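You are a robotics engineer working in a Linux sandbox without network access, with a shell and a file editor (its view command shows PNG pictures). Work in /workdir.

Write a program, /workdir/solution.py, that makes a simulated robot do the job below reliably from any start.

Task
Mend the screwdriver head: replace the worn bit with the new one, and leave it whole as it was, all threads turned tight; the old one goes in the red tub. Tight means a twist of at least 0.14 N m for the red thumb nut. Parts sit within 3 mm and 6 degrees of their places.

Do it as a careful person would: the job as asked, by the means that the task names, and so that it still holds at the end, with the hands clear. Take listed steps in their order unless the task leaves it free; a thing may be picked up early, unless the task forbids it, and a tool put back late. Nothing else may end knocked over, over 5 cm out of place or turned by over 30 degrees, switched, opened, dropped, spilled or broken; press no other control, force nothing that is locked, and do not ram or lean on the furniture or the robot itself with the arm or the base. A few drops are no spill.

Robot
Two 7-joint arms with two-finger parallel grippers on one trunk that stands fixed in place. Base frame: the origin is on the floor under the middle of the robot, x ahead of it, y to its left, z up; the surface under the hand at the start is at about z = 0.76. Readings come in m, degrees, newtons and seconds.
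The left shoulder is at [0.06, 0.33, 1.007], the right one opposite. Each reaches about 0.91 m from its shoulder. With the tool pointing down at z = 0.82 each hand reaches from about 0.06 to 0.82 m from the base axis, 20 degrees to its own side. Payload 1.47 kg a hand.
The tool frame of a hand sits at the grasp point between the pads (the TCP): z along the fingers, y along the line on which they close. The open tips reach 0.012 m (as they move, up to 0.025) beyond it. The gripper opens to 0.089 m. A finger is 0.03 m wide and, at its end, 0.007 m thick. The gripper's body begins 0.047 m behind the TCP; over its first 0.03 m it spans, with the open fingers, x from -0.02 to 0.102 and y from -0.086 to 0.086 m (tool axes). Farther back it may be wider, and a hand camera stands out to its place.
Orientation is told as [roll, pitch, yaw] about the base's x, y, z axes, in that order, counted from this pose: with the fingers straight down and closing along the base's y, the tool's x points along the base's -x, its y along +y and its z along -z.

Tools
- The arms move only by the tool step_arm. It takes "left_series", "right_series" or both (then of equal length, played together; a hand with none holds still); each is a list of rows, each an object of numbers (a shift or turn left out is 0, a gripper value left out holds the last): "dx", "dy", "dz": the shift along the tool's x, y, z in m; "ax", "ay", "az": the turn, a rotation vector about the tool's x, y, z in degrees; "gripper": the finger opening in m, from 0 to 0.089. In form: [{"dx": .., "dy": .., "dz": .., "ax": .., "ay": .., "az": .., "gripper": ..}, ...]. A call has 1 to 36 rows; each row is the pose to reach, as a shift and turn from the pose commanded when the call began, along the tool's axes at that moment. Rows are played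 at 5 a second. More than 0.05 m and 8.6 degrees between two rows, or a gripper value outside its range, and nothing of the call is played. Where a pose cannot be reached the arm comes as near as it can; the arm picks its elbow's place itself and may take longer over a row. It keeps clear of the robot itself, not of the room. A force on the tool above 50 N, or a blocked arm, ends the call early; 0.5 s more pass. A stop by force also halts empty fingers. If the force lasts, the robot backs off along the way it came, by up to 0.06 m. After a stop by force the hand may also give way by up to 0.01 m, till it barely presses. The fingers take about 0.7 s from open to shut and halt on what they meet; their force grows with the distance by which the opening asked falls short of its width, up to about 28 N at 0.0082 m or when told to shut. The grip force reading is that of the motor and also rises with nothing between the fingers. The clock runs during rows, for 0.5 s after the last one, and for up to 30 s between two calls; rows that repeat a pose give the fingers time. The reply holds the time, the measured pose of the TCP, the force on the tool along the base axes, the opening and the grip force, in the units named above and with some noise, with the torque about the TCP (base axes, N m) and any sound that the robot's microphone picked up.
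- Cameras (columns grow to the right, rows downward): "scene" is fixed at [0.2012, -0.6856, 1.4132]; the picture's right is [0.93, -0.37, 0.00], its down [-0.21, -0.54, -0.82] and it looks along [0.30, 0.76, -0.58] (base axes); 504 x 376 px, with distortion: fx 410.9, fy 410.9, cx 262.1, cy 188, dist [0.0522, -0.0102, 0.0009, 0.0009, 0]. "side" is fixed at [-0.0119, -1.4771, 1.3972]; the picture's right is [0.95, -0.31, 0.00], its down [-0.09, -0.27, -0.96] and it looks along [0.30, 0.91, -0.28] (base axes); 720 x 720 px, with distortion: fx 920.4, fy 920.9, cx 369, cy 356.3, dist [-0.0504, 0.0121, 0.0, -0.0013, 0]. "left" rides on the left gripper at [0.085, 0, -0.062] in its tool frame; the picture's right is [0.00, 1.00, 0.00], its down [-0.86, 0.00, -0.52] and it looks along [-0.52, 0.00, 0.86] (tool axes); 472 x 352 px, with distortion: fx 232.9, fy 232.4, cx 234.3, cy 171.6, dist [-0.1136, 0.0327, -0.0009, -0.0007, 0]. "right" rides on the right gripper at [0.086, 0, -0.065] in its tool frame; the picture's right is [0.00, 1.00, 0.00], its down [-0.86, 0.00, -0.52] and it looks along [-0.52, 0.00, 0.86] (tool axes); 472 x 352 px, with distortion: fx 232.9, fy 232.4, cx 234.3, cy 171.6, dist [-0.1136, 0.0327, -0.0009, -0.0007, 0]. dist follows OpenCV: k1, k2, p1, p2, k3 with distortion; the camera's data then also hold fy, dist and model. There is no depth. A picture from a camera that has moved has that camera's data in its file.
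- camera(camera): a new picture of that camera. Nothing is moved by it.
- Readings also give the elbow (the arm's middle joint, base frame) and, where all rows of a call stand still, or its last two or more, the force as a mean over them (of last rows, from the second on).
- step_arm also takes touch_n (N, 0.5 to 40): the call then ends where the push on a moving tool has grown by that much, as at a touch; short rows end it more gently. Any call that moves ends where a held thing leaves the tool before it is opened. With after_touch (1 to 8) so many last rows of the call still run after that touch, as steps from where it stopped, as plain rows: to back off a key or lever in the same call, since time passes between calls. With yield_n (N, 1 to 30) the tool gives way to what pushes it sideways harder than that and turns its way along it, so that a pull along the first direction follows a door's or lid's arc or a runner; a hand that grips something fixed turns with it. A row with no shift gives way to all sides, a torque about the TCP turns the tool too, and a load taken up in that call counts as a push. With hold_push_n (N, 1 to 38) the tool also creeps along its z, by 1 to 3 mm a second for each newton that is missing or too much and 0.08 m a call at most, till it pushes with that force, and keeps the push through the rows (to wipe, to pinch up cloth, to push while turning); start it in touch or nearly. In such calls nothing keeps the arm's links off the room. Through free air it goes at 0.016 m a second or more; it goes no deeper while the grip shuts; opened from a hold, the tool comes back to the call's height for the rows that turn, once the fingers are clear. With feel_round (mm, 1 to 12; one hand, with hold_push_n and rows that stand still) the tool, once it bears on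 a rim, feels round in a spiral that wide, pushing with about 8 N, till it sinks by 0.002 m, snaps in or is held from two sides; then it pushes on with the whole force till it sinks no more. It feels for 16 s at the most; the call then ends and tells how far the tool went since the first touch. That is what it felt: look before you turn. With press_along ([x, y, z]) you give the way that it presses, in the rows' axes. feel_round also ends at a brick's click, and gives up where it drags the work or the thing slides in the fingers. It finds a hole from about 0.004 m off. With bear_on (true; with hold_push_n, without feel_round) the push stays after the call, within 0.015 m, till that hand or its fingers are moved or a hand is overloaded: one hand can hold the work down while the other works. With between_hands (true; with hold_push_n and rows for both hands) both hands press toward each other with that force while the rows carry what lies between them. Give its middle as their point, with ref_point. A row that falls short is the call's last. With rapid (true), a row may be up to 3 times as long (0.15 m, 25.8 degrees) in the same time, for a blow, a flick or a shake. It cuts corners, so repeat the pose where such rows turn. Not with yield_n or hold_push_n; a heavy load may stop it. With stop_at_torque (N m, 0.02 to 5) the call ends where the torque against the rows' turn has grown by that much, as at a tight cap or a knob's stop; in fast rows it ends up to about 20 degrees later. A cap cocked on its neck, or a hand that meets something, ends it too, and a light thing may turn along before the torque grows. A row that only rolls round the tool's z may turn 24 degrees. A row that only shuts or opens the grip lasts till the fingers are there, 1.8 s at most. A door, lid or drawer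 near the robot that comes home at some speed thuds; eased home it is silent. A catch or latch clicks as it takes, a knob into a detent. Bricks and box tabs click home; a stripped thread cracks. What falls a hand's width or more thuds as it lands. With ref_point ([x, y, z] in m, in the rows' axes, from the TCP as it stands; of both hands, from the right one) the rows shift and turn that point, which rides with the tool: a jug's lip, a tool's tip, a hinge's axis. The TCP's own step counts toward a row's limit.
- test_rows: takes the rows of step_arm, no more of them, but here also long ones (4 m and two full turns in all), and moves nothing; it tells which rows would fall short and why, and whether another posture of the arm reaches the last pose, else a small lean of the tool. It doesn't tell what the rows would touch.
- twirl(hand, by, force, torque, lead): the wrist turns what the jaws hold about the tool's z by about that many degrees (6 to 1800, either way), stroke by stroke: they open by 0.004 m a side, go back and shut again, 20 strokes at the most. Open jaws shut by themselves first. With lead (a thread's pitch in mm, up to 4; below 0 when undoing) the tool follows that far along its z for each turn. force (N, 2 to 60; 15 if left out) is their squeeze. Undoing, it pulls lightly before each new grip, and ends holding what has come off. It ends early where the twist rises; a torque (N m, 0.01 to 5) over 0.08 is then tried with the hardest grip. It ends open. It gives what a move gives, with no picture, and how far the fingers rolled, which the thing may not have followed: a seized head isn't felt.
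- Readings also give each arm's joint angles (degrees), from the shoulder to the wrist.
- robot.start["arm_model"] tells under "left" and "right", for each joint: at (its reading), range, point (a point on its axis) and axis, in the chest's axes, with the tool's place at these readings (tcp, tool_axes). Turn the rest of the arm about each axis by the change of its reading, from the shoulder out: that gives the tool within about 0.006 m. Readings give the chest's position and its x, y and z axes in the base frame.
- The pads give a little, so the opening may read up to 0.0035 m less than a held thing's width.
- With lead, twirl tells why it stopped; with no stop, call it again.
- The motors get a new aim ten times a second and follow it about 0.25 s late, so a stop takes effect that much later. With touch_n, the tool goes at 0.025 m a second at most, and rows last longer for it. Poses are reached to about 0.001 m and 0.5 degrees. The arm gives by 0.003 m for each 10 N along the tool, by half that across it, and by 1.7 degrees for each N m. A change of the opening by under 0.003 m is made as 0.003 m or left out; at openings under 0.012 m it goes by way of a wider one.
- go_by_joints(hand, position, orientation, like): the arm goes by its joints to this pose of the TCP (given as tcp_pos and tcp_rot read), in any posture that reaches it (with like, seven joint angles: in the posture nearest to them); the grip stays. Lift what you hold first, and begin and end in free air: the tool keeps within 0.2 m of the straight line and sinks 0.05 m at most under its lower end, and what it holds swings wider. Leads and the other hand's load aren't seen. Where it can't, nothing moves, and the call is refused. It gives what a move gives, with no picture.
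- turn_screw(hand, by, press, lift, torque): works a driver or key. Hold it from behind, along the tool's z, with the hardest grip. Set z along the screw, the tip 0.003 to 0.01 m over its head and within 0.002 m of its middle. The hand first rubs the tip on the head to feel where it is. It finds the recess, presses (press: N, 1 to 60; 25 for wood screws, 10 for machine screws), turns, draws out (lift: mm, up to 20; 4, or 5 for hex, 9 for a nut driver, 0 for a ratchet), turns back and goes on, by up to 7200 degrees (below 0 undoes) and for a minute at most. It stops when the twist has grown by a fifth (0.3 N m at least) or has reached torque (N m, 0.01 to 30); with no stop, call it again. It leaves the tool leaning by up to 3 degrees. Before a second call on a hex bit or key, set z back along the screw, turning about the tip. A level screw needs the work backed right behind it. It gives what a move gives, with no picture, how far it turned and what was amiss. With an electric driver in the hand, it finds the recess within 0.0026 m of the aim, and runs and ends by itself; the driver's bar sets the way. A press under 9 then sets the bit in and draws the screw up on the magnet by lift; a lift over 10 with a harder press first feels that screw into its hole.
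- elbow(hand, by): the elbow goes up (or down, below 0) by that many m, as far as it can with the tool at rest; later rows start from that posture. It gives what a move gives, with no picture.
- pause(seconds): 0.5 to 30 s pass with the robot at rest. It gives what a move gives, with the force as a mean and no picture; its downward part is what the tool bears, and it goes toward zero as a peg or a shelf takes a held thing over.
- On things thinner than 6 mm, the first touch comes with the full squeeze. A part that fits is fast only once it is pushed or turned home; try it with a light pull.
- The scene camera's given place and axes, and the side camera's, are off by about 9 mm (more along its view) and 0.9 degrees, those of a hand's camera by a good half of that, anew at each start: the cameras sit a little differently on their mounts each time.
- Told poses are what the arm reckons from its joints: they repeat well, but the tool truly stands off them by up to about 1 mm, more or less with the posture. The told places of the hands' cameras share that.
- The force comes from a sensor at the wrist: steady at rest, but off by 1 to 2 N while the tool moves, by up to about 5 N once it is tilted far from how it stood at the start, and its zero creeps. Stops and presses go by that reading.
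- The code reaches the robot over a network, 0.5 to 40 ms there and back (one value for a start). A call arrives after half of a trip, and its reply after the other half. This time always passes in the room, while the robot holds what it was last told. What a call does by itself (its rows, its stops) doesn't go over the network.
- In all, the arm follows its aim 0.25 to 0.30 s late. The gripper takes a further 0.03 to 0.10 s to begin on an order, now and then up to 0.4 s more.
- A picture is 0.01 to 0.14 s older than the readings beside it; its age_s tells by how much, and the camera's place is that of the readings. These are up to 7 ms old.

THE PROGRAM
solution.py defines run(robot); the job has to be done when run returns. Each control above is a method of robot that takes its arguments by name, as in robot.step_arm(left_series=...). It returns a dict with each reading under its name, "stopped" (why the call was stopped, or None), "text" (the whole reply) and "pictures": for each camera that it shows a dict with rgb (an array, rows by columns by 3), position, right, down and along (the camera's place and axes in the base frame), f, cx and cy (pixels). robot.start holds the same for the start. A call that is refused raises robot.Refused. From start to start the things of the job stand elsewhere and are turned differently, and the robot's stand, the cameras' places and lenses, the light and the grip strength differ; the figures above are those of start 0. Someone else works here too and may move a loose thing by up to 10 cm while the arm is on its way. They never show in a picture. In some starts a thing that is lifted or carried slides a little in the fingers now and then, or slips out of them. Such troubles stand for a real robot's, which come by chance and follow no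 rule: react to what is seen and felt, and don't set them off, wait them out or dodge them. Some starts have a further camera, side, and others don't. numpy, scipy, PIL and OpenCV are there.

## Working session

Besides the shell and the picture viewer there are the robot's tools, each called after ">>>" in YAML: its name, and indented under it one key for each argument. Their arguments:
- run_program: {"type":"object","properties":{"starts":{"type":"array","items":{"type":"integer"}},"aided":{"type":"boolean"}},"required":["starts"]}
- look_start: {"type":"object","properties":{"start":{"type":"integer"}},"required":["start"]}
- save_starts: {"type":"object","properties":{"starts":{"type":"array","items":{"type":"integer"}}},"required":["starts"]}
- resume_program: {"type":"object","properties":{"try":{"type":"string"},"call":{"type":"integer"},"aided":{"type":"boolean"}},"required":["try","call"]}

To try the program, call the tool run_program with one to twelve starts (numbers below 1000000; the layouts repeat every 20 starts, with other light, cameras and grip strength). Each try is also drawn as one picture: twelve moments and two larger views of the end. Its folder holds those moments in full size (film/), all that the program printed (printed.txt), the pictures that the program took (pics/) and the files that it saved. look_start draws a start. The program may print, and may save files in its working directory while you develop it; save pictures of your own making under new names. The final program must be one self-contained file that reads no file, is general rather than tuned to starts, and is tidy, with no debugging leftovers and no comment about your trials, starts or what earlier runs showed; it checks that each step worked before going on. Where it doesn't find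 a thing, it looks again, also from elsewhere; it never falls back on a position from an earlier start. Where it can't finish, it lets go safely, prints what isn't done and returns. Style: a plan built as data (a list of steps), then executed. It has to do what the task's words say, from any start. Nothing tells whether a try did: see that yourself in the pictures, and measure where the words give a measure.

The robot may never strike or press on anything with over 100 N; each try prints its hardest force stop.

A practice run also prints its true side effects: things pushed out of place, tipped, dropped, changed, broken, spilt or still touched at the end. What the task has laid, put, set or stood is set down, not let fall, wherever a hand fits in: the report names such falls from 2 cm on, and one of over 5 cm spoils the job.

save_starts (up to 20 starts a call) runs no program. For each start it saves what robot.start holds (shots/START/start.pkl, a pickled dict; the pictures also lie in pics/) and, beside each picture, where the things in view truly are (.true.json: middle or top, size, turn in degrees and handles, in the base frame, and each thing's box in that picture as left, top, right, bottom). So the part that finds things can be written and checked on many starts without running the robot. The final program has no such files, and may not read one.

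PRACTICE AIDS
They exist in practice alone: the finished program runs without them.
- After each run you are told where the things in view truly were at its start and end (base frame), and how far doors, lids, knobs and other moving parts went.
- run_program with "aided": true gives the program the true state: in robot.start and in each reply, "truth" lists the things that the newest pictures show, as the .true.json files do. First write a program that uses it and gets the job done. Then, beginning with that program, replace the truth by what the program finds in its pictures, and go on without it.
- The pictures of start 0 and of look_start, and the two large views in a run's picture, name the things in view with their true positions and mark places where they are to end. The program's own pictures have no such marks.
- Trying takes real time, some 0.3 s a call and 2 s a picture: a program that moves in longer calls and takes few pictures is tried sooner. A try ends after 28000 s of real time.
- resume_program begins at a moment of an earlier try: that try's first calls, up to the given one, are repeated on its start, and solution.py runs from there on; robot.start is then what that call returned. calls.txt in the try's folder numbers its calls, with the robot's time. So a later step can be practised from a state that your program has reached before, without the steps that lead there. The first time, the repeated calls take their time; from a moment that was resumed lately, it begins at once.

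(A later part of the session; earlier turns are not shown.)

```bash
cd /workdir && cat src/c_stand.py src/d_bench.py
```

```text
# ---------------------------------------------------------------- the service stand

STUD_OUT, STUD_TOP, BASE_TOP = 0.04, 0.8985, 0.776
SCREWS = [(x * 0.062, y * 0.042, 0.7775) for x in (-1, 1) for y in (-1, 1)]
MARK = (0.0, -0.043, BASE_TOP)


@dataclass
class Stand:
    """Its x runs through the two studs; the yellow mark lies toward its -y."""
    middle: np.ndarray
    yaw: float

    def point(self, x, y, z):
        x, y, z = (np.asarray(v, float)[..., None] for v in np.broadcast_arrays(x, y, z))
        return at(self.middle, 0) + x * heading(self.yaw) + y * heading(self.yaw + 90) + z * UP


def find_stand(pictures):
    """The stand's blue base; which way round it lies is left open."""
    found = []
    for picture in pictures:
        for blob in blobs(ndimage.binary_closing(picture.blue, disc(3)), 1200):
            middle, length, width, yaw = rectangle(picture.on_level(blob, BASE_TOP - 0.002))
            misfit = abs(length - 0.15) + abs(width - 0.11)
            if misfit < 0.02:
                found.append((misfit + 0.03 * apart(middle, picture.place), Stand(middle, yaw)))
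    return min(found, key=lambda f: f[0])[1] if found else None


def pale_dot(picture, ground, contrast, point, radius, search):
    """The middle pixel of a small pale dot that a coloured ground surrounds, near where a point shows."""
    guess, scale = picture.project(point), picture.scale(point)
    found = []
    around = cv2.morphologyEx(contrast, cv2.MORPH_CLOSE, disc(radius * scale + 3).astype(np.uint8))
    for blob in blobs(ndimage.binary_fill_holes(ground) & (contrast < 0.55 * around), 2):
        off = np.linalg.norm(blob.mean(0) - guess)
        if off < search * scale and 0.25 < len(blob) / (np.pi * (radius * scale) ** 2) < 2.5:
            found.append((off, *blob.mean(0)))
    if not found:
        return None
    middle = np.array(min(found)[1:])
    rows, columns = np.indices(picture.shape)
    for _ in range(2):
        reach = np.hypot(columns - middle[0], rows - middle[1]) - radius * scale
        inner, ring = reach < 1.5, (reach >= 1.5) & (reach < 3)
        level = np.median(contrast[ring])
        weight = np.clip((level - contrast[inner]) / level - 0.15, 0, 0.55)
        middle = np.array([columns[inner], rows[inner]]) @ weight / max(weight.sum(), 1e-6)
    return middle


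def stand_marks(picture, stand, search):
    """The screw heads and stud ends that a picture shows, as (picture, spot on the stand, pixel)."""
    redness = (picture.r - picture.g) / (picture.r + picture.g)
    blueness = (picture.b - picture.r) / (picture.b + picture.r)
    marks = [((x, 0, STUD_TOP), picture.red, redness, 0.0025) for x in (-STUD_OUT, STUD_OUT)]
    marks += [(spot, picture.blue, blueness, 0.004) for spot in SCREWS]
    pixels = [pale_dot(picture, ground, contrast, stand.point(*spot), radius, search) for spot, ground, contrast, radius in marks]
    return [(picture, mark[0], pixel) for mark, pixel in zip(marks, pixels) if pixel is not None]


def stand_shift(picture, stand):
    """How far the stand's screw heads lie from where they were; None if too few of them show."""
    shifts = [picture.on_level(pixel, spot[2]) - stand.point(*spot)
              for _, spot, pixel in stand_marks(picture, stand, 0.005) if spot in SCREWS]
    return float(np.median(np.linalg.norm(shifts, axis=1))) if len(shifts) >= 2 else None


def calibrate(pictures, stand, mount, doubt):
    """Fit the stand's place and the camera's seat on the hand, known to within doubt, to views from all round."""
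    along = np.linspace(-0.02, 0.02, 5)
    yellow = [sum(p.sample(ndimage.binary_dilation(p.yellow, disc(5)), stand.point(along, side * MARK[1], MARK[2])).sum()
                  for p in pictures) for side in (1, -1)]
    yaw = stand.yaw + (180 if yellow[1] > yellow[0] else 0)
    state = np.r_[stand.middle, np.radians(yaw), mount]

    def unpack(values):
        for picture in pictures:
            picture.remount(values[3:])
        return Stand(values[:2], float(np.degrees(values[2])))

    def misses(values, marks):
        guess = unpack(values)
        return np.array([picture.project(guess.point(*spot)) - pixel for picture, spot, pixel in marks])

    def cost(values, marks):
        return np.r_[misses(values, marks).ravel(), (values[3:] - mount) / (doubt * np.repeat([1, 2], 3))]

    for search in (0.025, 0.004):
        guess = unpack(state)
        marks = [mark for picture in pictures for mark in stand_marks(picture, guess, search)]
        if len(marks) < 10:
            raise Trouble("too little of the stand can be made out")
        state = least_squares(cost, state, args=(marks,), loss="soft_l1", f_scale=0.5, x_scale=0.01).x
    if np.median(np.linalg.norm(misses(state, marks), axis=1)) > 1.2:
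        raise Trouble("the views of the stand do not agree")
    calibrate.debug = (marks, misses(state, marks))  #DBG
    return unpack(state), state[3:]

# ---------------------------------------------------------------- the bench

CELL = 0.003
GRID = np.stack(np.meshgrid(np.arange(0.15, 0.84, CELL), np.arange(-0.70, 0.48, CELL), [BENCH], indexing="ij"), -1)[:, :, 0]
TUB_RIM, TUB_FLOOR, PLATE_TOP = 0.794, 0.764, 0.766


def from_cells(point):
    return np.linalg.norm(GRID[..., :2] - point[:2], axis=-1)


def inside(point, middle, yaw, length, width):
    off = at(point, 0) - at(middle, 0)
    return abs(off @ heading(yaw)) < length / 2 and abs(off @ heading(yaw + 90)) < width / 2


def find_tub(pictures):
    """Middle and yaw of the red tub's rim."""
    found = []
    for picture in pictures:
        for blob in blobs(picture.red, 1200):
            middle, length, width, yaw = rectangle(picture.on_level(blob, TUB_RIM - 0.002))
            misfit = abs(length - 0.125) + abs(width - 0.092)
            if misfit < 0.025:
                found.append((misfit + 0.02 * apart(middle, picture.place), middle, yaw))
    return min(found, key=lambda f: f[0])[1:] if found else None


def find_plate(pictures):
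    """Middle of the new bit's stand: a white square with a green bush on it."""
    found = []
    for picture in pictures:
        lightness = picture.rgb.min(-1)
        for level in (150, 180, 210):
            white = ndimage.binary_opening(picture.white & (lightness > level), disc(1))
            for blob in blobs(white, 300):
                points = picture.on_level(blob, PLATE_TOP)
                middle, length, width, _ = rectangle(points)
                if 0.053 < width and length < 0.068:
                    turns = np.array([heading(a) for a in range(0, 360, 30)])
                    bush = picture.sample(picture.green, at(middle, 0.777) + 0.007 * turns).mean()
                    rim = picture.sample(white, at(middle, PLATE_TOP) + 0.025 * turns).mean()
                    if bush > 0.4 and rim > 0.7:
                        found.append((abs(length - 0.06) + abs(width - 0.06), middle))
    return min(found, key=lambda f: f[0])[1] if found else None


def map_bench(pictures):
    """Two masks over GRID: the bench top behind its front edge, and where that is bare."""
    seen = np.max([p.sample(p.mat, GRID) for p in pictures], axis=0) > 0.5
    seen = ndimage.binary_closing(ndimage.binary_opening(seen, disc(2)), disc(3))
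    padded = np.pad(seen, ((100, 100), (0, 0))).astype(float)
    columns = np.arange(seen.shape[1])
    edges = [np.round(first + slope * (columns - columns.mean())).astype(int)
             for first in range(100) for slope in np.arange(-0.25, 0.25, 0.01)]
    edge = max(edges, key=lambda e: sum(padded[e + 100 + k, columns].sum() - padded[e + 99 - k, columns].sum()
                                        for k in (0, 3, 6)))
    top = np.arange(seen.shape[0])[:, None] >= edge
    return top, seen & top


def patch(middle, yaw, length, width, top):
    """Upright columns (x, y, top) that fill a rectangle."""
    x, y = np.meshgrid(*(np.linspace(-side / 2, side / 2, int(side / 0.006) + 2) for side in (length, width)))
    return Stand(middle, yaw).point(x.ravel(), y.ravel(), top)


def tub_rim(middle, yaw):
    return np.vstack([patch(at(middle, 0) + side * 0.0595 * heading(yaw), yaw, 0.006, 0.092, TUB_RIM) for side in (-1, 1)]
                     + [patch(at(middle, 0) + side * 0.043 * heading(yaw + 90), yaw, 0.125, 0.006, TUB_RIM) for side in (-1, 1)])


def hand_clearance(columns, tcp, yaw, pitch, opening, sight=None):
    """The least gap between the columns and the hand, taken as a set of balls, or its camera's line of sight."""
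    balls = [(x, side * (opening / 2 + out), z, radius) for side in (-1, 1) for x in (-0.008, 0.008)
             for out, z, radius in ((0.003, 0.019, 0.006), (0.005, 0.005, 0.007), (0.008, -0.01, 0.009), (0.014, -0.028, 0.012))]
    balls += [(0, y, -0.065, 0.022) for y in (-0.055, -0.028, 0, 0.028, 0.055)]
    balls += [(x, y, -0.068, 0.023) for x in (0.04, 0.08) for y in (-0.015, 0.015)]
    balls += [(0, 0, -z, 0.055) for z in (0.12, 0.17, 0.22, 0.27)]
    balls, axes = np.array(balls), tool_axes(yaw, pitch)
    middles, radii = tcp + balls[:, :3] @ axes.T, balls[:, 3]
    if sight is not None:
        middles = np.vstack([middles, np.linspace(tcp + axes @ CAMERA, sight, 6)[1:3]])
        radii = np.r_[radii, 0, 0]
    near = columns[np.linalg.norm(columns[:, :2] - tcp[:2], axis=1) < 0.1 + apart(tcp, tcp - 0.27 * axes[:, 2]) + 0.06]
    gaps = middles[:, None] - near[None]
    gaps[..., 2] = np.maximum(gaps[..., 2], 0)
    return float((np.linalg.norm(gaps, axis=-1).min(1, initial=1.0) - radii).min())
```

```bash
cd /workdir && cat src/e_parts.py
```

```text
# ---------------------------------------------------------------- the parts

@dataclass
class Sighting:
    """How a loose part rests: its middle, the way to its top end, and for the yoke its yaw."""
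    middle: np.ndarray
    axis: np.ndarray
    yaw: float = 0.0
    fit: float = 0.0

    @property
    def lying(self):
        return abs(self.axis[2]) < 0.5

    @property
    def upright(self):
        return self.axis[2] >= 0.5


@dataclass
class Part:
    name: str
    kind: str
    looks: tuple      # the masks of a Picture that show it
    radius: float
    height: float
    seat: float       # height of its foot on the stand
    entry: float      # height at which its foot meets what it goes on or in
    grip: float       # height of the TCP over its foot when it is held
    width: float      # what the jaws read on it
    shoulder: tuple   # jaw opening with which the fingertips land on it, and how far over its foot
    sure: float = 0.7  # how well an outline has to fit to be taken for it
    lit: float = 1.0  # the upper share of its height that shows in those masks when it stands
    out: float = 0.0  # where it sits along the stand
    where: str = "stand"  # or "bush", "hand", "bench", "tub", "lost"
    seen: Sighting = None
    not_at: list = field(default_factory=list)  # where something else was taken for it

    def rest(self, axis):
        """How high its middle lies over what it rests on."""
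        return abs(axis[2]) * self.height / 2 + np.hypot(axis[0], axis[1]) * min(self.radius, 0.013)


def make_parts():
    nut = ("nut", ("red",), 0.0108, 0.012, 0.885, 0.899, 0.027, 0.0213, (0.01, 0.012), 0.6, 0.25)
    bit = (0.0032, 0.068, 0.825, 0.839, 0.05, 0.004, (0.0, 0.068), 0.45)
    parts = (Part("first nut", *nut, out=STUD_OUT),
             Part("second nut", *nut, out=-STUD_OUT),
             Part("yoke", "yoke", ("blue",), 0.052, 0.048, 0.873, 0.899, 0.04, 0.016, (0.03, 0.012)),
             Part("barrel", "barrel", ("warm",), 0.0128, 0.05, 0.823, 0.893, 0.042, 0.0248, (0.017, 0.05), lit=0.85),
             Part("spring", "spring", ("glint", "wiry"), 0.007, 0.019, 0.851, 0.893, 0.0275, 0.0135, (0.008, 0.019)),
             Part("collar", "collar", ("black",), 0.0094, 0.022, 0.829, 0.893, 0.0275, 0.0184, (0.008, 0.022)),
             Part("worn bit", "bit", ("rusty",), *bit),
             Part("new bit", "bit", ("warm",), *bit, where="bush"))
    return {part.name: part for part in parts}


def hull(pixels):
    return cv2.convexHull(np.asarray(pixels, np.float32))


def hull_middle(polygon):
    moments = cv2.moments(polygon)
    return np.array([moments["m10"], moments["m01"]]) / max(moments["m00"], 1e-6)


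def outline(picture, part, middle, axis):
    """How a round part shows in a picture."""
    across = heading(bearing(axis) + 90)
    turns = np.linspace(0, 2 * np.pi, 20, endpoint=False)[:, None]
    ring = part.radius * (np.cos(turns) * across + np.sin(turns) * np.cross(axis, across))
    top = middle + axis * part.height / 2
    foot = top - axis * part.height * (part.lit if axis[2] else 1)
    return hull(picture.project(np.vstack([top + ring * (0.35 if part.kind == "bit" else 1), foot + ring])))


def cross_fix(pictures, points):
    """One point from several views of it, each trusted across its line of sight and hardly along it."""
    sights = [heading(bearing(point - picture.place)) for picture, point in zip(pictures, points)]
    weights = [np.eye(3) - 0.95 * np.outer(sight, sight) for sight in sights]
    return np.linalg.solve(sum(weights), sum(weight @ point for weight, point in zip(weights, points)))


def fit_round(part, views, level):
    """The resting pose that best explains a part's outlines; views are (picture, outline)."""
    def attempt(axis):
        z = (level if axis[2] in (0, 1) else BENCH) + part.rest(axis)
        middles = []
        for picture, shape in views:
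            target = picture.on_level(hull_middle(shape), z)
            middles.append(2 * target - picture.on_level(hull_middle(outline(picture, part, target, axis)), z))
        middle, fits = cross_fix([picture for picture, _ in views], middles), []
        for picture, shape in views:
            model = outline(picture, part, middle, axis)
            shared = max(cv2.intersectConvexConvex(model, shape)[0], 0.0)
            fits.append(shared / (cv2.contourArea(model) + cv2.contourArea(shape) - shared))
        return Sighting(middle, axis, fit=float(np.mean(fits)))

    def sloped(angle, slope):
        return np.sqrt(1 - slope ** 2) * heading(angle) + slope * UP

    def best(sightings):
        return max(sightings, key=lambda sighting: sighting.fit)

    slopes = (0, 0.35, -0.35) if part.kind == "bit" else (0,)  # a bit may lean on an edge
    lying = best(attempt(sloped(angle, slope)) for angle in range(0, 360 if part.kind == "bit" else 180, 10) for slope in slopes)
    lying = best(attempt(sloped(bearing(lying.axis) + angle, slope)) for angle in np.arange(-6, 6.1, 1.5) for slope in slopes)
    upright = attempt(UP)
    fit_round.debug = (upright.fit, lying.fit)  #DBG
    return upright if upright.fit > lying.fit - 0.02 else lying


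def spot_part(picture, part, level_at):
    """All that may be this part in a picture, as (sighting, outline, pixels)."""
    found = []
    corners = np.array([(-0.4, -0.4), (-0.4, 0.4), (0.4, -0.4), (0.4, 0.4)])
    for look in part.looks:
        mask = getattr(picture, look)
        if part.kind != "bit":
            mask = ndimage.binary_opening(ndimage.binary_fill_holes(mask), disc(1))
        for blob in blobs(mask, 12):
            rough = picture.on_level(blob.mean(0), BENCH + 0.012)
            level, area = level_at(rough), len(blob) / picture.scale(rough) ** 2
            if level is None or (look == "warm" and picture.red[tuple(blob.T[::-1].astype(int))].mean() > 0.6 and part.kind != "bit"):
                continue
            if part.kind == "yoke":
                if 1.5e-5 < area < 2.5e-4:
                    found.append((Sighting(picture.on_level(blob.mean(0), level + 0.018), UP, fit=0.8), None, blob))
                continue
            shape = hull((blob[:, None] + corners).reshape(-1, 2))
            faces = (np.pi * part.radius ** 2, 2 * part.radius * part.height)
            if 0.4 * min(faces) < area < 2.5 * sum(faces) and len(blob) > 0.55 * cv2.contourArea(shape):
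                sighting = fit_round(part, [(picture, shape)], level)
                if sighting.fit > part.sure - 0.08:
                    found.append((sighting, shape, blob))
    return found


def hole_pairs(picture, near, z):
    """Any two dark holes in a pale plate at the height z."""
    ground = cv2.morphologyEx(picture.b, cv2.MORPH_CLOSE, disc(9).astype(np.uint8))
    depth = np.where(ground > 105, 1 - picture.b / ground, 0)
    holes = []
    for blob in blobs(depth > 0.4, 4):
        point = picture.on_level(np.average(blob, axis=0, weights=depth[tuple(blob.T[::-1].astype(int))]), z)
        if apart(point, near) < 0.08 and 0.5e-5 < len(blob) / picture.scale(point) ** 2 < 5e-5:
            holes.append(point)
    return itertools.permutations(holes, 2)


def fit_yoke(pictures, near, level):
    """The yoke, flat on its plate: two dark holes, and the blue cap to one side of them."""
    poses = []
    for picture in pictures:
        for a, b in hole_pairs(picture, near, level + 0.012):
            yoke = Stand((a + b) / 2, bearing(a - b))
            cap = picture.sample(picture.blue, yoke.point(0, np.linspace(-0.029, -0.023, 4), level + 0.018)).max()
            if abs(apart(a, b) - 2 * STUD_OUT) < 0.002 and cap > 0.5:
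                poses.append((picture, yoke.middle, heading(yoke.yaw)))
    if not poses or np.ptp([np.r_[middle, 0.04 * way] for _, middle, way in poses], axis=0).max() > 0.003:
        return None
    seen_in, middles, ways = zip(*poses)
    return Sighting(at(cross_fix(seen_in, middles), level + 0.024), UP, bearing(sum(ways)), 1.0)


def tipped_yoke(yoke, pictures, near, level_at):
    """The yoke on its side: the blue cap on top, and the pale edge of the plate next to it."""
    for level in (BENCH, BASE_TOP):
        caps = [[picture.on_level(blob.mean(0), level + 0.04) for _, _, blob in spot_part(picture, yoke, level_at)]
                for picture in pictures]
        for a, b in itertools.product(*caps):
            if apart(a, b) < 0.006 and apart(a, near) < 0.05:
                edges = np.array([Stand((a + b) / 2, yaw).point(np.linspace(-0.045, 0.045, 19)[:, None], [-0.016, -0.012, -0.008], level + 0.026)
                                  for yaw in range(360)])
                pale = np.mean([p.sample((p.r > 0.85 * p.g) & (p.r > 120), edges) for p in pictures], axis=(0, 2, 3))
                yaw = int(ndimage.uniform_filter1d(pale, 7, mode="wrap").argmax())
                if pale[yaw] > 0.7:
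                    return Sighting(at((a + b) / 2, level + 0.013) + 0.006 * heading(yaw + 90), heading(yaw + 90), yaw, pale[yaw])
    return None


def held_yoke(picture, guess):
    """How the yoke truly hangs in the fingers; how far apart its holes seem tells how far it has slid."""
    for a, b in hole_pairs(picture, guess.middle, guess.middle[2] - 0.013):
        middle = picture.place + ((a + b) / 2 - picture.place) * 2 * STUD_OUT / apart(a, b)
        if abs(wrap(bearing(a - b) - guess.yaw)) < 25 and apart(middle, guess.middle) < 0.01:
            return Sighting(middle + 0.013 * UP, UP, bearing(a - b))
    return guess


def fit_part(part, pictures, near, level_at):
    """How a part rests near a place, from close views of it; None if they do not show it there."""
    if part.kind == "yoke":
        return fit_yoke(pictures, near, level_at(near) or BENCH) or tipped_yoke(part, pictures, near, level_at)
    views = []
    for picture in pictures:
        found = [(sighting.fit, shape) for sighting, shape, _ in spot_part(picture, part, level_at)
                 if apart(sighting.middle, near) < 0.02]
        if not found:
            return None
        views.append((picture, max(found, key=lambda f: f[0])[1]))
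    sighting = fit_round(part, views, level_at(near) or BENCH)
    if part.kind == "collar" and sighting.upright and bore_up(pictures, part, sighting):
        sighting.axis = -UP
    if part.kind == "collar" and sighting.lying and sighting.axis @ part.seen.axis < 0:
        sighting.axis = -sighting.axis
    return sighting if sighting.fit > part.sure and (sighting.lying or part.kind != "bit") else None


def bore_up(pictures, part, sighting):
    """Whether the standing collar shows its wide bore in place of the small hole."""
    turns = np.array([heading(angle) for angle in range(0, 360, 20)])
    top = sighting.middle + UP * part.height / 2
    inner, outer = (np.array([np.median(picture.sample(picture.r, top + radius * turns)) for picture in pictures])
                    for radius in (0.0048, 0.0078))
    bore_up.debug = inner / outer  #DBG
    return np.mean(inner / outer) < 0.62


def bit_in_tub(picture, middle, yaw):
    """Whether a thin dark thing lies on the tub's floor."""
    ground = cv2.morphologyEx(picture.r, cv2.MORPH_CLOSE, disc(5).astype(np.uint8))
    for blob in blobs((picture.r < 0.8 * ground) & (ground > 90), 25):
        centre, length, width, _ = rectangle(picture.on_level(blob, TUB_FLOOR + 0.003))
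        if length > 0.035 and width < 0.015 and inside(centre, middle, yaw, 0.1, 0.072):
            return True
    return False
```

```bash
cd /workdir && cat src/f_hand.py src/g_scene.py src/z_dbg.py
```

```text
# ---------------------------------------------------------------- the hand

SHOULDER = np.array([0.06, -0.33, 1.007])
CAMERA, SIGHT = np.array([0.086, 0.0, -0.065]), np.array([-0.519, 0.0, 0.855])
FINGER, TRAVEL, WIDE_OPEN = 0.025, 0.99, 0.089
WRIST_LOW, WRIST_HIGH = 25.0, 335.0


def wrist(point, yaw):
    """The tool's yaw counted from the arm's own bearing; the wrist cannot pass through 0."""
    return (yaw - bearing(at(point, 0) - SHOULDER)) % 360.0


def yaw_at(point, wrist_angle):
    return wrist_angle + bearing(at(point, 0) - SHOULDER)


def in_reach(tcp, yaw, pitch):
    """Whether the arm can take this pose, and the one above it at the travel height."""
    along, margin = tool_axes(yaw, pitch)[:, 2], min(abs(pitch), 25)
    for z in (tcp[2], max(tcp[2], TRAVEL)):
        flange = at(tcp, z) - 0.247 * along - SHOULDER
        span = np.hypot(flange @ along, np.linalg.norm(np.cross(flange, along)) - 0.076)
        if not 0.18 < span < 0.625:
            return False
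    return WRIST_LOW + margin <= wrist(tcp, yaw) <= WRIST_HIGH - margin


def viewpoint(target, distance, yaw, pitch):
    """Where the TCP is when the camera looks at the target from that far."""
    return target - tool_axes(yaw, pitch) @ (CAMERA + distance * SIGHT)


def overhead(point, distance, yaw):
    """The pose in which the camera looks straight down, with this point well clear of the fingers in its picture."""
    return viewpoint(at(point, BENCH) + 0.05 * heading(yaw), distance, yaw, 31), yaw, 31


class Hand:
    """One arm: its newest readings, and the pose that it was last told to take."""

    def __init__(self, robot, side):
        self.robot, self.side = robot, side
        self.load = 0.0  # the width of what it carries
        self.heard = []
        self.read(robot.start)
        self.sync()

    def read(self, reply):
        self.place, self.turn, self.force, self.torque, self.joints = (
            np.array(reply[f"{self.side}_{name}"], float)
            for name in ("tcp_pos", "tcp_rot", "contact_force", "torque", "joint angles"))
        self.width, self.stopped = reply[f"{self.side}_grip_width"], reply.get("stopped")
        self.heard += [line for line in reply["text"].splitlines() if line.startswith("heard")]
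        self.reply = reply  #DBG

    def sync(self):
        self.aim, self.aim_turn = self.place.copy(), self.turn.copy()

    @property
    def yaw(self):
        return self.aim_turn[2]

    def play(self, poses, opening=None, **options):
        """Go through poses (place, [roll, pitch, yaw]); tell whether the call was stopped."""
        for first in range(0, len(poses), 36):
            chunk, axes = poses[first:first + 36], tool_axes(*self.aim_turn[::-1])
            rows = []
            for place, turn in chunk:
                spin = Rotation.from_matrix(axes.T @ tool_axes(*turn[::-1])).as_rotvec(degrees=True)
                row = dict(zip(("dx", "dy", "dz", "ax", "ay", "az"), map(float, np.r_[axes.T @ (place - self.aim), spin])))
                rows.append(row if opening is None else {**row, "gripper": float(opening)})
            dbg_rows(self, rows, options)  #DBG
            self.read(self.robot.step_arm(**{f"{self.side}_series": rows}, **options))
            if "hold_push_n" in options:
                self.sync()
            elif self.stopped:
                self.aim, self.aim_turn = self.nearest([(self.aim, self.aim_turn)] + chunk)
            else:
                self.aim, self.aim_turn = (v.copy() for v in chunk[-1])
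            if self.load and ("left the tool" in (self.stopped or "") or self.width < self.load - 0.003):
                raise Trouble("the part slipped in the fingers")
            if self.stopped:
                return True
        return False

    def nearest(self, poses):
        """The pose on a path that is nearest to where the tool stands."""
        path = np.array([np.r_[pose] for pose in poses])
        fine = np.concatenate([np.linspace(a, b, 20) for a, b in zip(path, path[1:])])
        off = np.linalg.norm(fine[:, :3] - self.place, axis=1) + 0.002 * np.linalg.norm(wrap(fine[:, 3:] - self.turn), axis=1)
        return np.split(fine[off.argmin()].copy(), 2)

    def move(self, place, yaw=None, pitch=None, opening=None, step=0.04, rest=0, **options):
        """A straight move; the yaw goes the way that the wrist allows."""
        place, start = np.array(place, float), self.aim_turn.copy()
        end = np.array([0.0, start[1] if pitch is None else pitch, start[2]])
        if abs(end[1]) < 3:
            end[1] = 0.0
        if yaw is not None:
            end[2] += wrist(place, yaw) - wrist(self.aim, start[2]) + wrap(yaw_at(place, 0) - yaw_at(self.aim, 0))
        count = int(np.ceil(max(1, np.linalg.norm(place - self.aim) / step, np.linalg.norm(end - start) / 8)))
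        poses = [(self.aim + (place - self.aim) * k / count, start + (end - start) * k / count) for k in range(1, count + 1)]
        return self.play(poses + poses[-1:] * rest, opening, **options)

    def free_move(self, place, *arguments, **options):
        """A move through free air, which has to arrive."""
        if self.move(place, *arguments, **options):
            raise Trouble(f"a move was stopped: {self.stopped}")
        if np.linalg.norm(self.place - self.aim) > 0.01 or np.abs(wrap(self.turn - self.aim_turn)).max() > 5:
            self.sync()
            raise Trouble("the arm fell short of its aim")
        self.aim += 0.35 * (self.place - self.aim)
        self.aim_turn += 0.35 * wrap(self.turn - self.aim_turn)

    def rise(self, by, **options):
        return self.move(self.aim + by * UP, **options)

    def rock_up(self):
        """Rise a little in small circles, which works a part loose from the one under it."""
        self.rise(0.0015)
        rounds = [0.003 * min(1, k / 2) * heading(45 * k) + 0.0045 * k / 32 * UP for k in range(1, 33)]
        self.play([(self.aim + shift, self.aim_turn) for shift in rounds + [0.0045 * UP]])

    def spin(self, by, lead=0.0, rate=23.0, **options):
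        """Roll the upright tool, counter-clockwise as seen from above, rising by lead for each turn."""
        count = int(np.ceil(abs(by) / rate))
        return self.play([(self.aim + UP * lead * angle / 360, self.aim_turn + UP * angle)
                          for angle in np.linspace(0, by, count + 1)[1:]], **options)

    def spin_to(self, wrist_angle, **options):
        return self.spin(wrist_angle - wrist(self.aim, self.yaw), **options)

    def set_jaws(self, opening):
        self.play([(self.aim, self.aim_turn)] * 2, opening)
        return self.width

    def climb(self):
        if self.aim[2] < TRAVEL - 0.005:
            self.free_move(at(self.aim, TRAVEL))

    def travel(self, place, yaw, pitch=0.0, opening=None, rest=0):
        """Up to the travel height, across, and down to the place."""
        self.climb()
        upright = abs(self.aim_turn[1]) < 3
        if upright and abs(wrist(place, yaw) - wrist(self.aim, self.yaw)) > 45:
            self.aim_turn[:2] = 0
            if self.spin_to(wrist(place, yaw)):
                raise Trouble(f"a move was stopped: {self.stopped}")
        self.free_move(at(place, max(TRAVEL, place[2])), yaw, pitch, opening, rest=rest if place[2] >= TRAVEL else 0)
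        if place[2] < TRAVEL:
            self.free_move(place, yaw, pitch, rest=rest)

    def lower(self, place, force=3.0):
        """Go slowly down to a place; tell whether the tool came to bear on something first."""
        last = np.inf
        while self.move(place, step=0.003, touch_n=force):
            if self.place[2] > last - 0.001:
                return True
            last = self.place[2]
        return False

    def feel_in(self, width):
        """Push down gently and feel round, that many mm wide, for a way to go deeper."""
        down = tool_axes(*self.aim_turn[::-1]).T @ -UP
        self.play([(self.aim, self.aim_turn)] * 5, hold_push_n=6, feel_round=width, press_along=down.round(4).tolist())

    def ease(self):
        """Give way to the sideways pull of a fixed thing in the fingers."""
        self.move(at(self.place, self.aim[2]))

    def straighten(self):
        """Bring the elbow back over the line from shoulder to hand, if it has drifted far from it."""
        if abs(self.joints[2]) > 35:
            home = np.array([0.38, -0.25, 1.08])
            angle = float(np.clip(wrist(self.aim, self.yaw), 60, 300))
            self.travel(home, yaw_at(home, angle))
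            self.read(self.robot.go_by_joints(
                hand=self.side, position=home.tolist(), orientation=[0.0, 0.0, float(wrap(yaw_at(home, angle)))],
                like=[yaw_at(home, 0), 0.0, 0.0, 110.0, 0.0, 70.0, 180.0 - angle]))
            self.sync()


# ---------------------------------------------------------------- what is where

class Scene:
    """What is known of the bench and of the things on it."""

    def __init__(self, pictures, stand, tub, plate, parts):
        self.stand, self.tub, self.plate, self.parts = stand, tub, plate, parts
        top, self.bare = map_bench(pictures)
        clutter = top & ~self.bare
        for middle, reach in ((stand.middle, 0.105), (tub[0], 0.09), (plate, 0.055)):
            clutter &= from_cells(middle) > reach
        solid = ndimage.binary_opening(np.pad(clutter, 5, constant_values=True), disc(4))
        self.open = ndimage.binary_dilation(top & ~solid[5:-5, 5:-5], disc(1))
        # Clutter counts as the taller the broader it is; what runs off the map, away from the job's things, counts as a wall.
        labels = ndimage.label(solid)[0][5:-5, 5:-5]
        wall = np.isin(labels, np.r_[labels[-1], labels[:, 0], labels[:, -1]]) & (labels > 0)
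        for middle, reach in ((stand.middle, 0.27), (tub[0], 0.2), (plate, 0.18)):
            wall &= from_cells(middle) > reach
        tops = BENCH + np.where(wall, 0.5, np.minimum(0.03 + 2 * CELL * ndimage.distance_transform_edt(clutter), 0.27))
        self.clutter = np.dstack([GRID[..., :2], tops])[::3, ::3][clutter[::3, ::3]]

    def level(self, point):
        """The height at which a loose thing would rest here; None amid the clutter or off the bench."""
        if inside(point, self.stand.middle, self.stand.yaw, 0.15, 0.11):
            return BASE_TOP
        if inside(point, *self.tub, 0.115, 0.082):
            return TUB_FLOOR
        cell = np.round((point - GRID[0, 0])[:2] / CELL).astype(int)
        return BENCH if np.all((cell >= 0) & (cell < self.open.shape)) and self.open[tuple(cell)] else None

    def obstacles(self, but=None):
        """All that the hand has to keep clear of, as upright columns."""
        stand = self.stand
        columns = [self.clutter, tub_rim(*self.tub), patch(self.plate, 0, 0.02, 0.02, 0.778),
                   patch(stand.middle, stand.yaw, 0.15, 0.11, 0.779), patch(stand.middle, stand.yaw, 0.1, 0.026, 0.823)]
        columns += [patch(stand.point(x, 0, 0), stand.yaw, 0.008, 0.008, STUD_TOP) for x in (-STUD_OUT, STUD_OUT)]
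        for part in self.parts:
            if part is but:
                continue
            if part.where == "stand":
                columns += filling(part, Sighting(stand.point(part.out, 0, part.seat + part.height / 2), UP, stand.yaw))
            elif part.where == "bush":
                columns += filling(part, Sighting(at(self.plate, PLATE_TOP + part.height / 2), UP))
            elif part.where == "bench":
                columns += filling(part, part.seen)
        columns = np.vstack(columns)
        floor = self.level(but.seen.middle) if but and but.where == "bench" else None
        return columns[columns[:, 2] > (floor or BENCH) + 0.004]

    def others(self, part):
        return [other for other in self.parts if other is not part and other.where == "bench"]

    def free_spot(self, part):
        """A bare place near the stand, well clear of everything and in easy reach."""
        extra = max(part.radius, part.height / 2) - 0.01
        slack = ndimage.distance_transform_edt(self.bare) * CELL - 0.07 - extra / 2
        keep_off = [(self.stand.middle, 0.16), (self.tub[0], 0.13), (self.plate, 0.12)]
        keep_off += [(other.seen.middle, 0.065 + other.radius) for other in self.others(part)]
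        for middle, distance in keep_off:
            slack = np.minimum(slack, from_cells(middle) - distance - extra)
        arm = from_cells(SHOULDER)
        cost = from_cells(self.stand.middle) + 20 * (np.maximum(-slack, 0) + np.maximum(0.28 - arm, 0) + np.maximum(arm - 0.58, 0))
        return GRID.reshape(-1, 3)[cost.argmin()].copy()

    def still_bare(self, picture, spot, radius):
        """Whether nothing has come to lie on a spot; if so, the map learns it."""
        cells = from_cells(spot) < radius
        taken = picture.sample(picture.red | picture.blue | picture.black, GRID[cells]).mean()
        if taken < 0.03 and picture.sample(picture.green, GRID[cells]).mean() > 0.4:
            return True
        self.bare &= ~cells
        return False


def filling(part, seen):
    """The columns that a part fills."""
    if seen.lying:
        return [patch(seen.middle, bearing(seen.axis), part.height, 2 * part.radius, seen.middle[2] + min(part.radius, 0.025))]
    top = seen.middle[2] + part.height / 2
    if part.kind == "yoke":
        return [patch(seen.middle, seen.yaw, 0.1, 0.026, top - 0.036), patch(seen.middle, seen.yaw, 0.016, 0.06, top)]
    return [patch(seen.middle, 0, 2 * part.radius, 2 * part.radius, top)]


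# ---- development helpers
import json as _json
_log = open("log.txt", "w"); _n = [0]; _truth = [[]]
np.set_printoptions(precision=4, suppress=True, linewidth=200)
def log(*a):
    print(*[round(x, 4) if isinstance(x, float) else x for x in a], file=_log, flush=True)
def _extra(t):
    return [l.replace("; the commanded pose now lies on the row's line, as far along as the tool got",'').replace('the force on the tool changed by as much as was asked','TOUCH').replace(' (right hand)','')[:160] for l in t.split('\n') if not l.startswith(('left_','right_','chest','time_s','right joints allow','left joints allow'))]
def show(job, tag):
    h = job.hand
    log(" ", tag, "t%.0f" % h.reply["time_s"], h.place.tolist(), h.turn.tolist(), "e", ((h.place - h.aim) * 1000).round(1).tolist(), "F", h.force.tolist(), "Tz", h.torque[2], "w", h.width, *_extra(h.reply["text"]))
def dbg_snap(job, tag, reply):
    pic = reply["pictures"]["right"]; _n[0] += 1
    name = "p%03d_%s" % (_n[0], tag.replace(" ", ""))
    cv2.imwrite(name + ".png", np.asarray(pic["rgb"])[:, :, ::-1])
    d = {k: (v.tolist() if hasattr(v, "tolist") else v) for k, v in pic.items() if k != "rgb"}
    d["read"] = {k: v for k, v in job.hand.reply.items() if k not in ("pictures", "text", "arm_model", "truth")}
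    d["read"]["truth"] = _truth[0] = reply.get("truth") or []
    d["mount"] = job.mount.tolist()
    d["stand"] = None if job.scene is None else [*map(float, job.scene.stand.middle), job.scene.stand.yaw]
    _json.dump(d, open(name + ".json", "w"))
    log("  pic", name)
def dbg_seen(part, place, s):
    c = [t for t in _truth[0] if (part.name if part.kind == "bit" else part.kind) in t["name"] and "centre" in t]
    t = min(c, key=lambda t: apart(t["centre"], place)) if c else {}
    log("  seen", part.name, "at", place[:2], "->", s and (s.middle, s.axis.round(2), round(s.yaw, 1), round(s.fit, 2)), "true", t.get("centre"), t.get("yaw"), t.get("tilt"))
def dbg_trouble(job, action, names, fault):
    show(job, "TROUBLE " + fault); print("t%.0f" % job.hand.reply["time_s"], action, *names, ":", fault[:100])
def dbg_rows(hand, rows, options):
    pass
```

```bash
cd /workdir && sed -n 1,330p src/h_job.py
```

```text
# ---------------------------------------------------------------- the job

LOOKOUTS = [(x, y) for x in (0.34, 0.54) for y in (0.27, 0.07, -0.13, -0.33, -0.53)]
ALL_ROUND = range(0, 360, 15)
TRIES = 6
THREAD_LEAD = 0.001
TIGHT = 0.19       # N m, with a margin over the twist asked
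LEAN = -28.0       # the pitch at which a fallen part is taken
PROBES = [0.0005 * np.sqrt(k) * heading(137.5 * k) for k in range(25)]


@dataclass
class Hold:
    """How a part sits in the fingers."""
    part: Part
    middle: np.ndarray  # from the TCP, in the tool's axes
    axis: np.ndarray    # in the tool's axes
    turn: float         # the part's yaw less the tool's
    pitch: float        # the tool's pitch when it took the part

    @property
    def upright(self):
        """The tool's pitch at which the part stands upright."""
        return float(np.degrees(np.arctan2(self.axis[0], -self.axis[2])))

    @property
    def leaning(self):
        """Whether the part was taken so that it can be given a quarter turn."""
        return abs(self.pitch - LEAN) < 1.5

    def tcp(self, middle, yaw, pitch):
        return middle - tool_axes(yaw, pitch) @ self.middle

    def sighting(self, hand):
        axes = tool_axes(*hand.turn[::-1])
        return Sighting(hand.place + axes @ self.middle, axes @ self.axis, hand.turn[2] + self.turn)


class Job:
    def __init__(self, robot):
        self.robot, self.hand, self.parts = robot, Hand(robot, "right"), make_parts()
        self.mount, self.scene, self.hold = np.zeros(6), None, None

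    # ---- looking

    def look(self, tag=""):
        reply = self.robot.camera(camera="right")
        dbg_snap(self, tag, reply)  #DBG
        return Picture(reply["pictures"]["right"], self.mount)

    def look_down(self, pose):
        self.hand.straighten()
        self.hand.travel(*pose, None if self.hold else WIDE_OPEN, rest=1)
        return self.look("wide")

    def wide_views(self, near):
        """Pictures from above: of a place, then of the whole bench, then all again from the other side."""
        for angles in ((240, 270, 210), (120, 90, 150)):
            for point in [near] + sorted(LOOKOUTS, key=lambda lookout: apart(lookout, near)):
                for distance, angle in itertools.product((0.34, 0.44), angles):
                    pose = overhead(point, distance, yaw_at(point, angle))
                    if self.choose([[pose]], WIDE_OPEN, least=0.02):
                        yield self.look_down(pose)
                        break

    def seek(self, finder, what, near, pictures=()):
        """What a finder makes of the pictures at hand or, failing that, of new ones."""
        for views in itertools.chain([pictures], ([picture] for picture in self.wide_views(near))):
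            found = finder(views)
            if found is not None:
                return found
        raise Trouble(f"the {what} is nowhere to be seen")

    def close_views(self, place):
        """Two pictures of a place on the bench, a quarter turn apart, from as low as there is room."""
        for z in (0.85, 0.88, 0.92, 0.96, 1.0, 1.06):
            options = [[(at(place, z), yaw + turn, 0) for turn in (0, 45, 90)] for yaw in ALL_ROUND]
            poses = self.choose(options, WIDE_OPEN, least=0.02, sight=at(place, BENCH + 0.02))
            if poses:
                self.hand.travel(*poses[0], WIDE_OPEN, rest=1)
                first = self.look("close")
                self.hand.free_move(*poses[-1], rest=1)
                return [first, self.look("close")]
        return []

    def measure_stand(self, stand, doubt):
        views, target = [], at(stand.middle, 0.86)
        for angle, aside in ((315, -0.05), (315, 0.05), (225, 0), (135, -0.05), (135, 0.05), (45, 0)):
            yaw = yaw_at(target, angle)
            self.hand.travel(viewpoint(target + aside * heading(yaw + 90) + 0.01 * heading(yaw), 0.225, yaw, 0), yaw, rest=2)
            views.append(self.look("cal"))
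        stand, self.mount = calibrate(views, stand, self.mount, doubt)
        log("stand", stand.middle, stand.yaw, "mount", self.mount)  #DBG
        return stand

    def check_stand(self):
        """Go over the stand and see that it is where it was; if not, measure it anew."""
        scene = self.scene
        for turn in (0, 90):
            self.hand.travel(at(scene.stand.middle, TRAVEL), self.stand_yaw(turn), rest=1)
            shift = stand_shift(self.look("check"), scene.stand)
            log("  shift", shift)  #DBG
            if shift is not None and shift < 0.0008:
                return
        scene.stand = self.measure_stand(self.seek(find_stand, "stand", scene.stand.middle), 0.0002)

    def locate(self, part):
        """Find a loose part: where it was last seen, or wherever something like it shows."""
        scene, near = self.scene, part.seen.middle
        tried = [other.seen.middle for other in scene.others(part)] + part.not_at

        def places():
            if part.where == "bench":
                yield near
            for picture in self.wide_views(near):
                found = [sighting for sighting, _, _ in spot_part(picture, part, scene.level)]
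                for sighting in sorted(found, key=lambda s: apart(s.middle, near) - 2 * s.fit)[:3]:
                    if all(apart(sighting.middle, place) > 0.015 for place in tried):
                        tried.append(sighting.middle)
                        yield sighting.middle

        for place in places():
            part.where, part.seen.middle = "bench", at(place, BENCH + part.height / 2)
            pictures = self.close_views(place)
            sighting = pictures and fit_part(part, pictures, place, scene.level)
            dbg_seen(part, place, sighting)  #DBG
            if sighting:
                part.seen = sighting
                return
            part.where = "lost"
        raise Trouble(f"the {part.name} is nowhere to be seen")

    def locate_bush(self, part):
        scene = self.scene
        for _ in range(2):
            pictures = self.close_views(scene.plate)
            middles = [find_plate([picture]) for picture in pictures]
            if pictures and all(middle is not None and apart(middle, scene.plate) < 0.02 for middle in middles):
                scene.plate = cross_fix(pictures, [at(middle, 0) for middle in middles])[:2]
                part.seen = Sighting(at(scene.plate, PLATE_TOP + part.height / 2), UP)
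                dbg_seen(part, scene.plate, part.seen)  #DBG
                return
            scene.plate = self.seek(find_plate, "bit stand", scene.plate)
        raise Trouble("the bit stand cannot be made out")

    def in_tub(self, bit):
        scene = self.scene
        for picture in itertools.islice(self.wide_views(scene.tub[0]), 3):
            scene.tub = find_tub([picture]) or scene.tub
            if bit_in_tub(picture, *scene.tub):
                bit.where = "tub"
                return True
        return False

    def feel_top(self, part):
        """Touch the part's top with the fingertips, over its place on the stand: the height of its foot, or None."""
        hand, (opening, over) = self.hand, part.shoulder
        tips = self.scene.stand.point(part.out, 0, over + FINGER)
        self.over_stand(part, tips + (part.entry + 0.004) * UP, opening)
        touched = hand.lower(tips + (part.seat - 0.004) * UP)
        show(self, "felt top %.1f" % ((hand.place[2] - tips[2] - part.seat) * 1000))  #DBG
        foot = hand.place[2] - tips[2]
        return foot if touched and foot > part.seat - 0.002 else None

    # ---- choosing poses

    def choose(self, options, opening, but=None, least=0.0, sight=None):
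        """Of several lists of poses (TCP, yaw, pitch), the one in reach that leaves the hand most room, or None."""
        columns = self.scene.obstacles(but) if self.scene else np.zeros((1, 3))
        rated = []
        for poses in options:
            if all(in_reach(*pose) for pose in poses):
                room = min(hand_clearance(columns, *pose, opening, sight) for pose in poses)
                turning = abs(wrist(*poses[0][:2]) - wrist(self.hand.aim, self.hand.yaw))
                if room >= least:
                    rated.append((min(room, 0.025) - 2e-5 * turning, poses))
        return max(rated, key=lambda rating: rating[0])[1] if rated else None

    def stand_yaw(self, turn):
        """The stand's yaw plus a turn, or half a turn more if that suits the wrist better."""
        stand = self.scene.stand
        return min((stand.yaw + turn, stand.yaw + turn + 180), key=lambda yaw: abs(wrist(stand.middle, yaw) - 180))

    def over_stand(self, part, tcp, opening):
        """Bring the empty fingers over a part's place on the stand, turned so that they pass the studs and the branch."""
        hand, yaw = self.hand, self.stand_yaw(90 if part.kind == "yoke" else 0)
        if apart(hand.aim, tcp) < 0.005 and abs(wrap(hand.yaw - yaw)) < 10 and abs(hand.aim_turn[1]) < 3:
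            hand.free_move(tcp, yaw)
            hand.set_jaws(opening)
        else:
            hand.travel(tcp, yaw, opening=opening)

    # ---- taking hold and letting go

    def shut_on(self, part, across=None):
        width = self.hand.set_jaws(0)
        show(self, "grip " + part.name)  #DBG
        if abs(width - (across or part.width)) > 0.003:
            if part.where == "bench" and width > 0.002:
                part.not_at.append(part.seen.middle)
            part.where = "lost"
            raise Trouble(f"the fingers did not close on the {part.name}")

    def reach_down(self, part, tcp, slack=0.004):
        if self.hand.lower(tcp, 4) and self.hand.place[2] > tcp[2] + slack:
            part.where = "lost"
            raise Trouble(f"the fingers met something on their way to the {part.name}")

    def took(self, part, seen):
        """Note how the part sits in the fingers, which have centred it between them."""
        hand = self.hand
        axes = tool_axes(*hand.turn[::-1])
        middle, axis = (seen.middle - hand.place) @ axes * [1, 0, 1], seen.axis @ tool_axes(hand.yaw, hand.aim_turn[1])
        self.hold = Hold(part, middle, axis, seen.yaw - hand.turn[2], hand.aim_turn[1])
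        part.where, hand.load = "hand", hand.width
        log("  hold", middle * 1000, self.hold.upright)  #DBG

    def let_go(self, where):
        hand, part = self.hand, self.hold.part
        part.where, part.seen = where, self.hold.sighting(hand)
        self.hold, hand.load = None, 0.0
        hand.set_jaws(hand.width + 0.012)

    def pick_up(self, part):
        """Take the part from wherever it is."""
        foot = part.seat
        if part.where == "lost":
            self.check_stand()
            foot = self.feel_top(part)
            part.where = "lost" if foot is None else "stand"
        if part.where == "stand":
            self.take_from_stand(part, foot)
        elif part.where == "bush":
            self.locate_bush(part)
            self.take_upright(part)
        else:
            self.take_from_bench(part)

    def take_from_bench(self, part):
        """Take a loose part; one that has fallen over is first stood up, a quarter turn at a time, unless it is a bit."""
        for turns in range(5):
            self.locate(part)
            if part.seen.upright:
                return self.take_upright(part)
            self.take_fallen(part, either_end=turns == 0 and part.kind not in ("bit", "yoke"))
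            if part.name == "worn bit" or part.kind == "bit" and self.hold.leaning:
                return None
            self.set_down()
        raise Trouble(f"the {part.name} does not stand up")

    def take_from_stand(self, part, foot):
        hand = self.hand
        self.check_stand()
        stand = self.scene.stand
        part.seen = Sighting(stand.point(part.out, 0, foot + part.height / 2), UP, stand.yaw)
        tcp, opening = stand.point(part.out, 0, foot + part.grip), part.width + 0.01
        above = max(foot + part.height, part.entry) + FINGER + 0.005
        if part.name == "worn bit":
            tcp = self.over_worn_bit(part, foot, opening)
        else:
            self.over_stand(part, at(tcp, above), opening)
        self.reach_down(part, tcp)
        if part.kind == "nut":
            self.undo(part)
        else:
            self.shut_on(part)
            hand.ease()
        self.took(part, Sighting(part.seen.middle + (hand.aim[2] - tcp[2]) * UP, UP, stand.yaw))
        if part.kind == "spring":
            hand.rock_up()
        hand.rise(0.018, step=0.002)
        show(self, "drawn")  #DBG
        hand.rise(max(part.entry - foot - 0.01, 0.01), step=0.006)
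        hand.climb()

    def over_worn_bit(self, part, foot, opening):
        """Come over the worn bit with the hand leaning back, so that it can be laid flat later; give the TCP for the grip."""
        shaft = self.scene.stand.point(0, 0, foot + 0.043)
        for pitch in (-25, -15, 0):
            options = [[(shaft - 0.018 * tool_axes(yaw, pitch)[:, 2], yaw, pitch)] for yaw in ALL_ROUND]
            poses = self.choose(options, opening, part, 0.005)
            if poses:
                tcp, yaw, _ = poses[0]
                self.hand.travel(tcp + 0.045 * UP, yaw, pitch, opening)
                return tcp
        raise Trouble("the worn bit cannot be reached")

    def undo(self, nut):
        """Turn the nut off, stroke by stroke, until it follows a light pull."""
        hand = self.hand
        for _ in range(12):
            hand.spin_to(WRIST_LOW)
            unloaded = hand.force[2]
            self.shut_on(nut)
            hand.spin_to(WRIST_HIGH, lead=THREAD_LEAD)
            hand.rise(0.003, rest=1)
            show(self, "pull")  #DBG
            if hand.force[2] > unloaded - 2.5:
                return
            hand.rise(-0.003)
            hand.set_jaws(nut.width + 0.01)
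        raise Trouble(f"the {nut.name} does not come off")

    def take_upright(self, part):
        hand, seen = self.hand, part.seen
        tcp, opening = seen.middle + (part.grip - part.height / 2) * UP, part.width + 0.012
        yaws = (seen.yaw + 90, seen.yaw + 270) if part.kind == "yoke" else ALL_ROUND
        twice = [[(tcp, yaw + turn, 0) for turn in (0, 45, 90)] for yaw in yaws] if part.kind in ("nut", "bit") else []
        poses = self.choose(twice, opening, part, 0.005) or self.choose([[(tcp, yaw, 0)] for yaw in yaws], opening, part, -0.002)
        if not poses:
            raise Trouble(f"there is no room to take the {part.name}")
        hand.travel(seen.middle + (part.height / 2 + FINGER + 0.008) * UP, poses[0][1], opening=opening)
        self.reach_down(part, tcp)
        self.shut_on(part)
        if len(poses) > 1:
            across = heading(hand.turn[2] + 90)
            seen.middle = seen.middle + across * ((hand.place - seen.middle) @ across)
            hand.set_jaws(opening)
            hand.spin(90)
            self.shut_on(part)
        self.took(part, seen)
        hand.rise(0.02, step=0.005)
        hand.climb()

    def fallen_grip(self, part, either_end):
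        """The pose and width for a fallen part: leaning back if there is room, or else in any way that gets it out."""
        seen, back = part.seen, bearing(-part.seen.axis)
```

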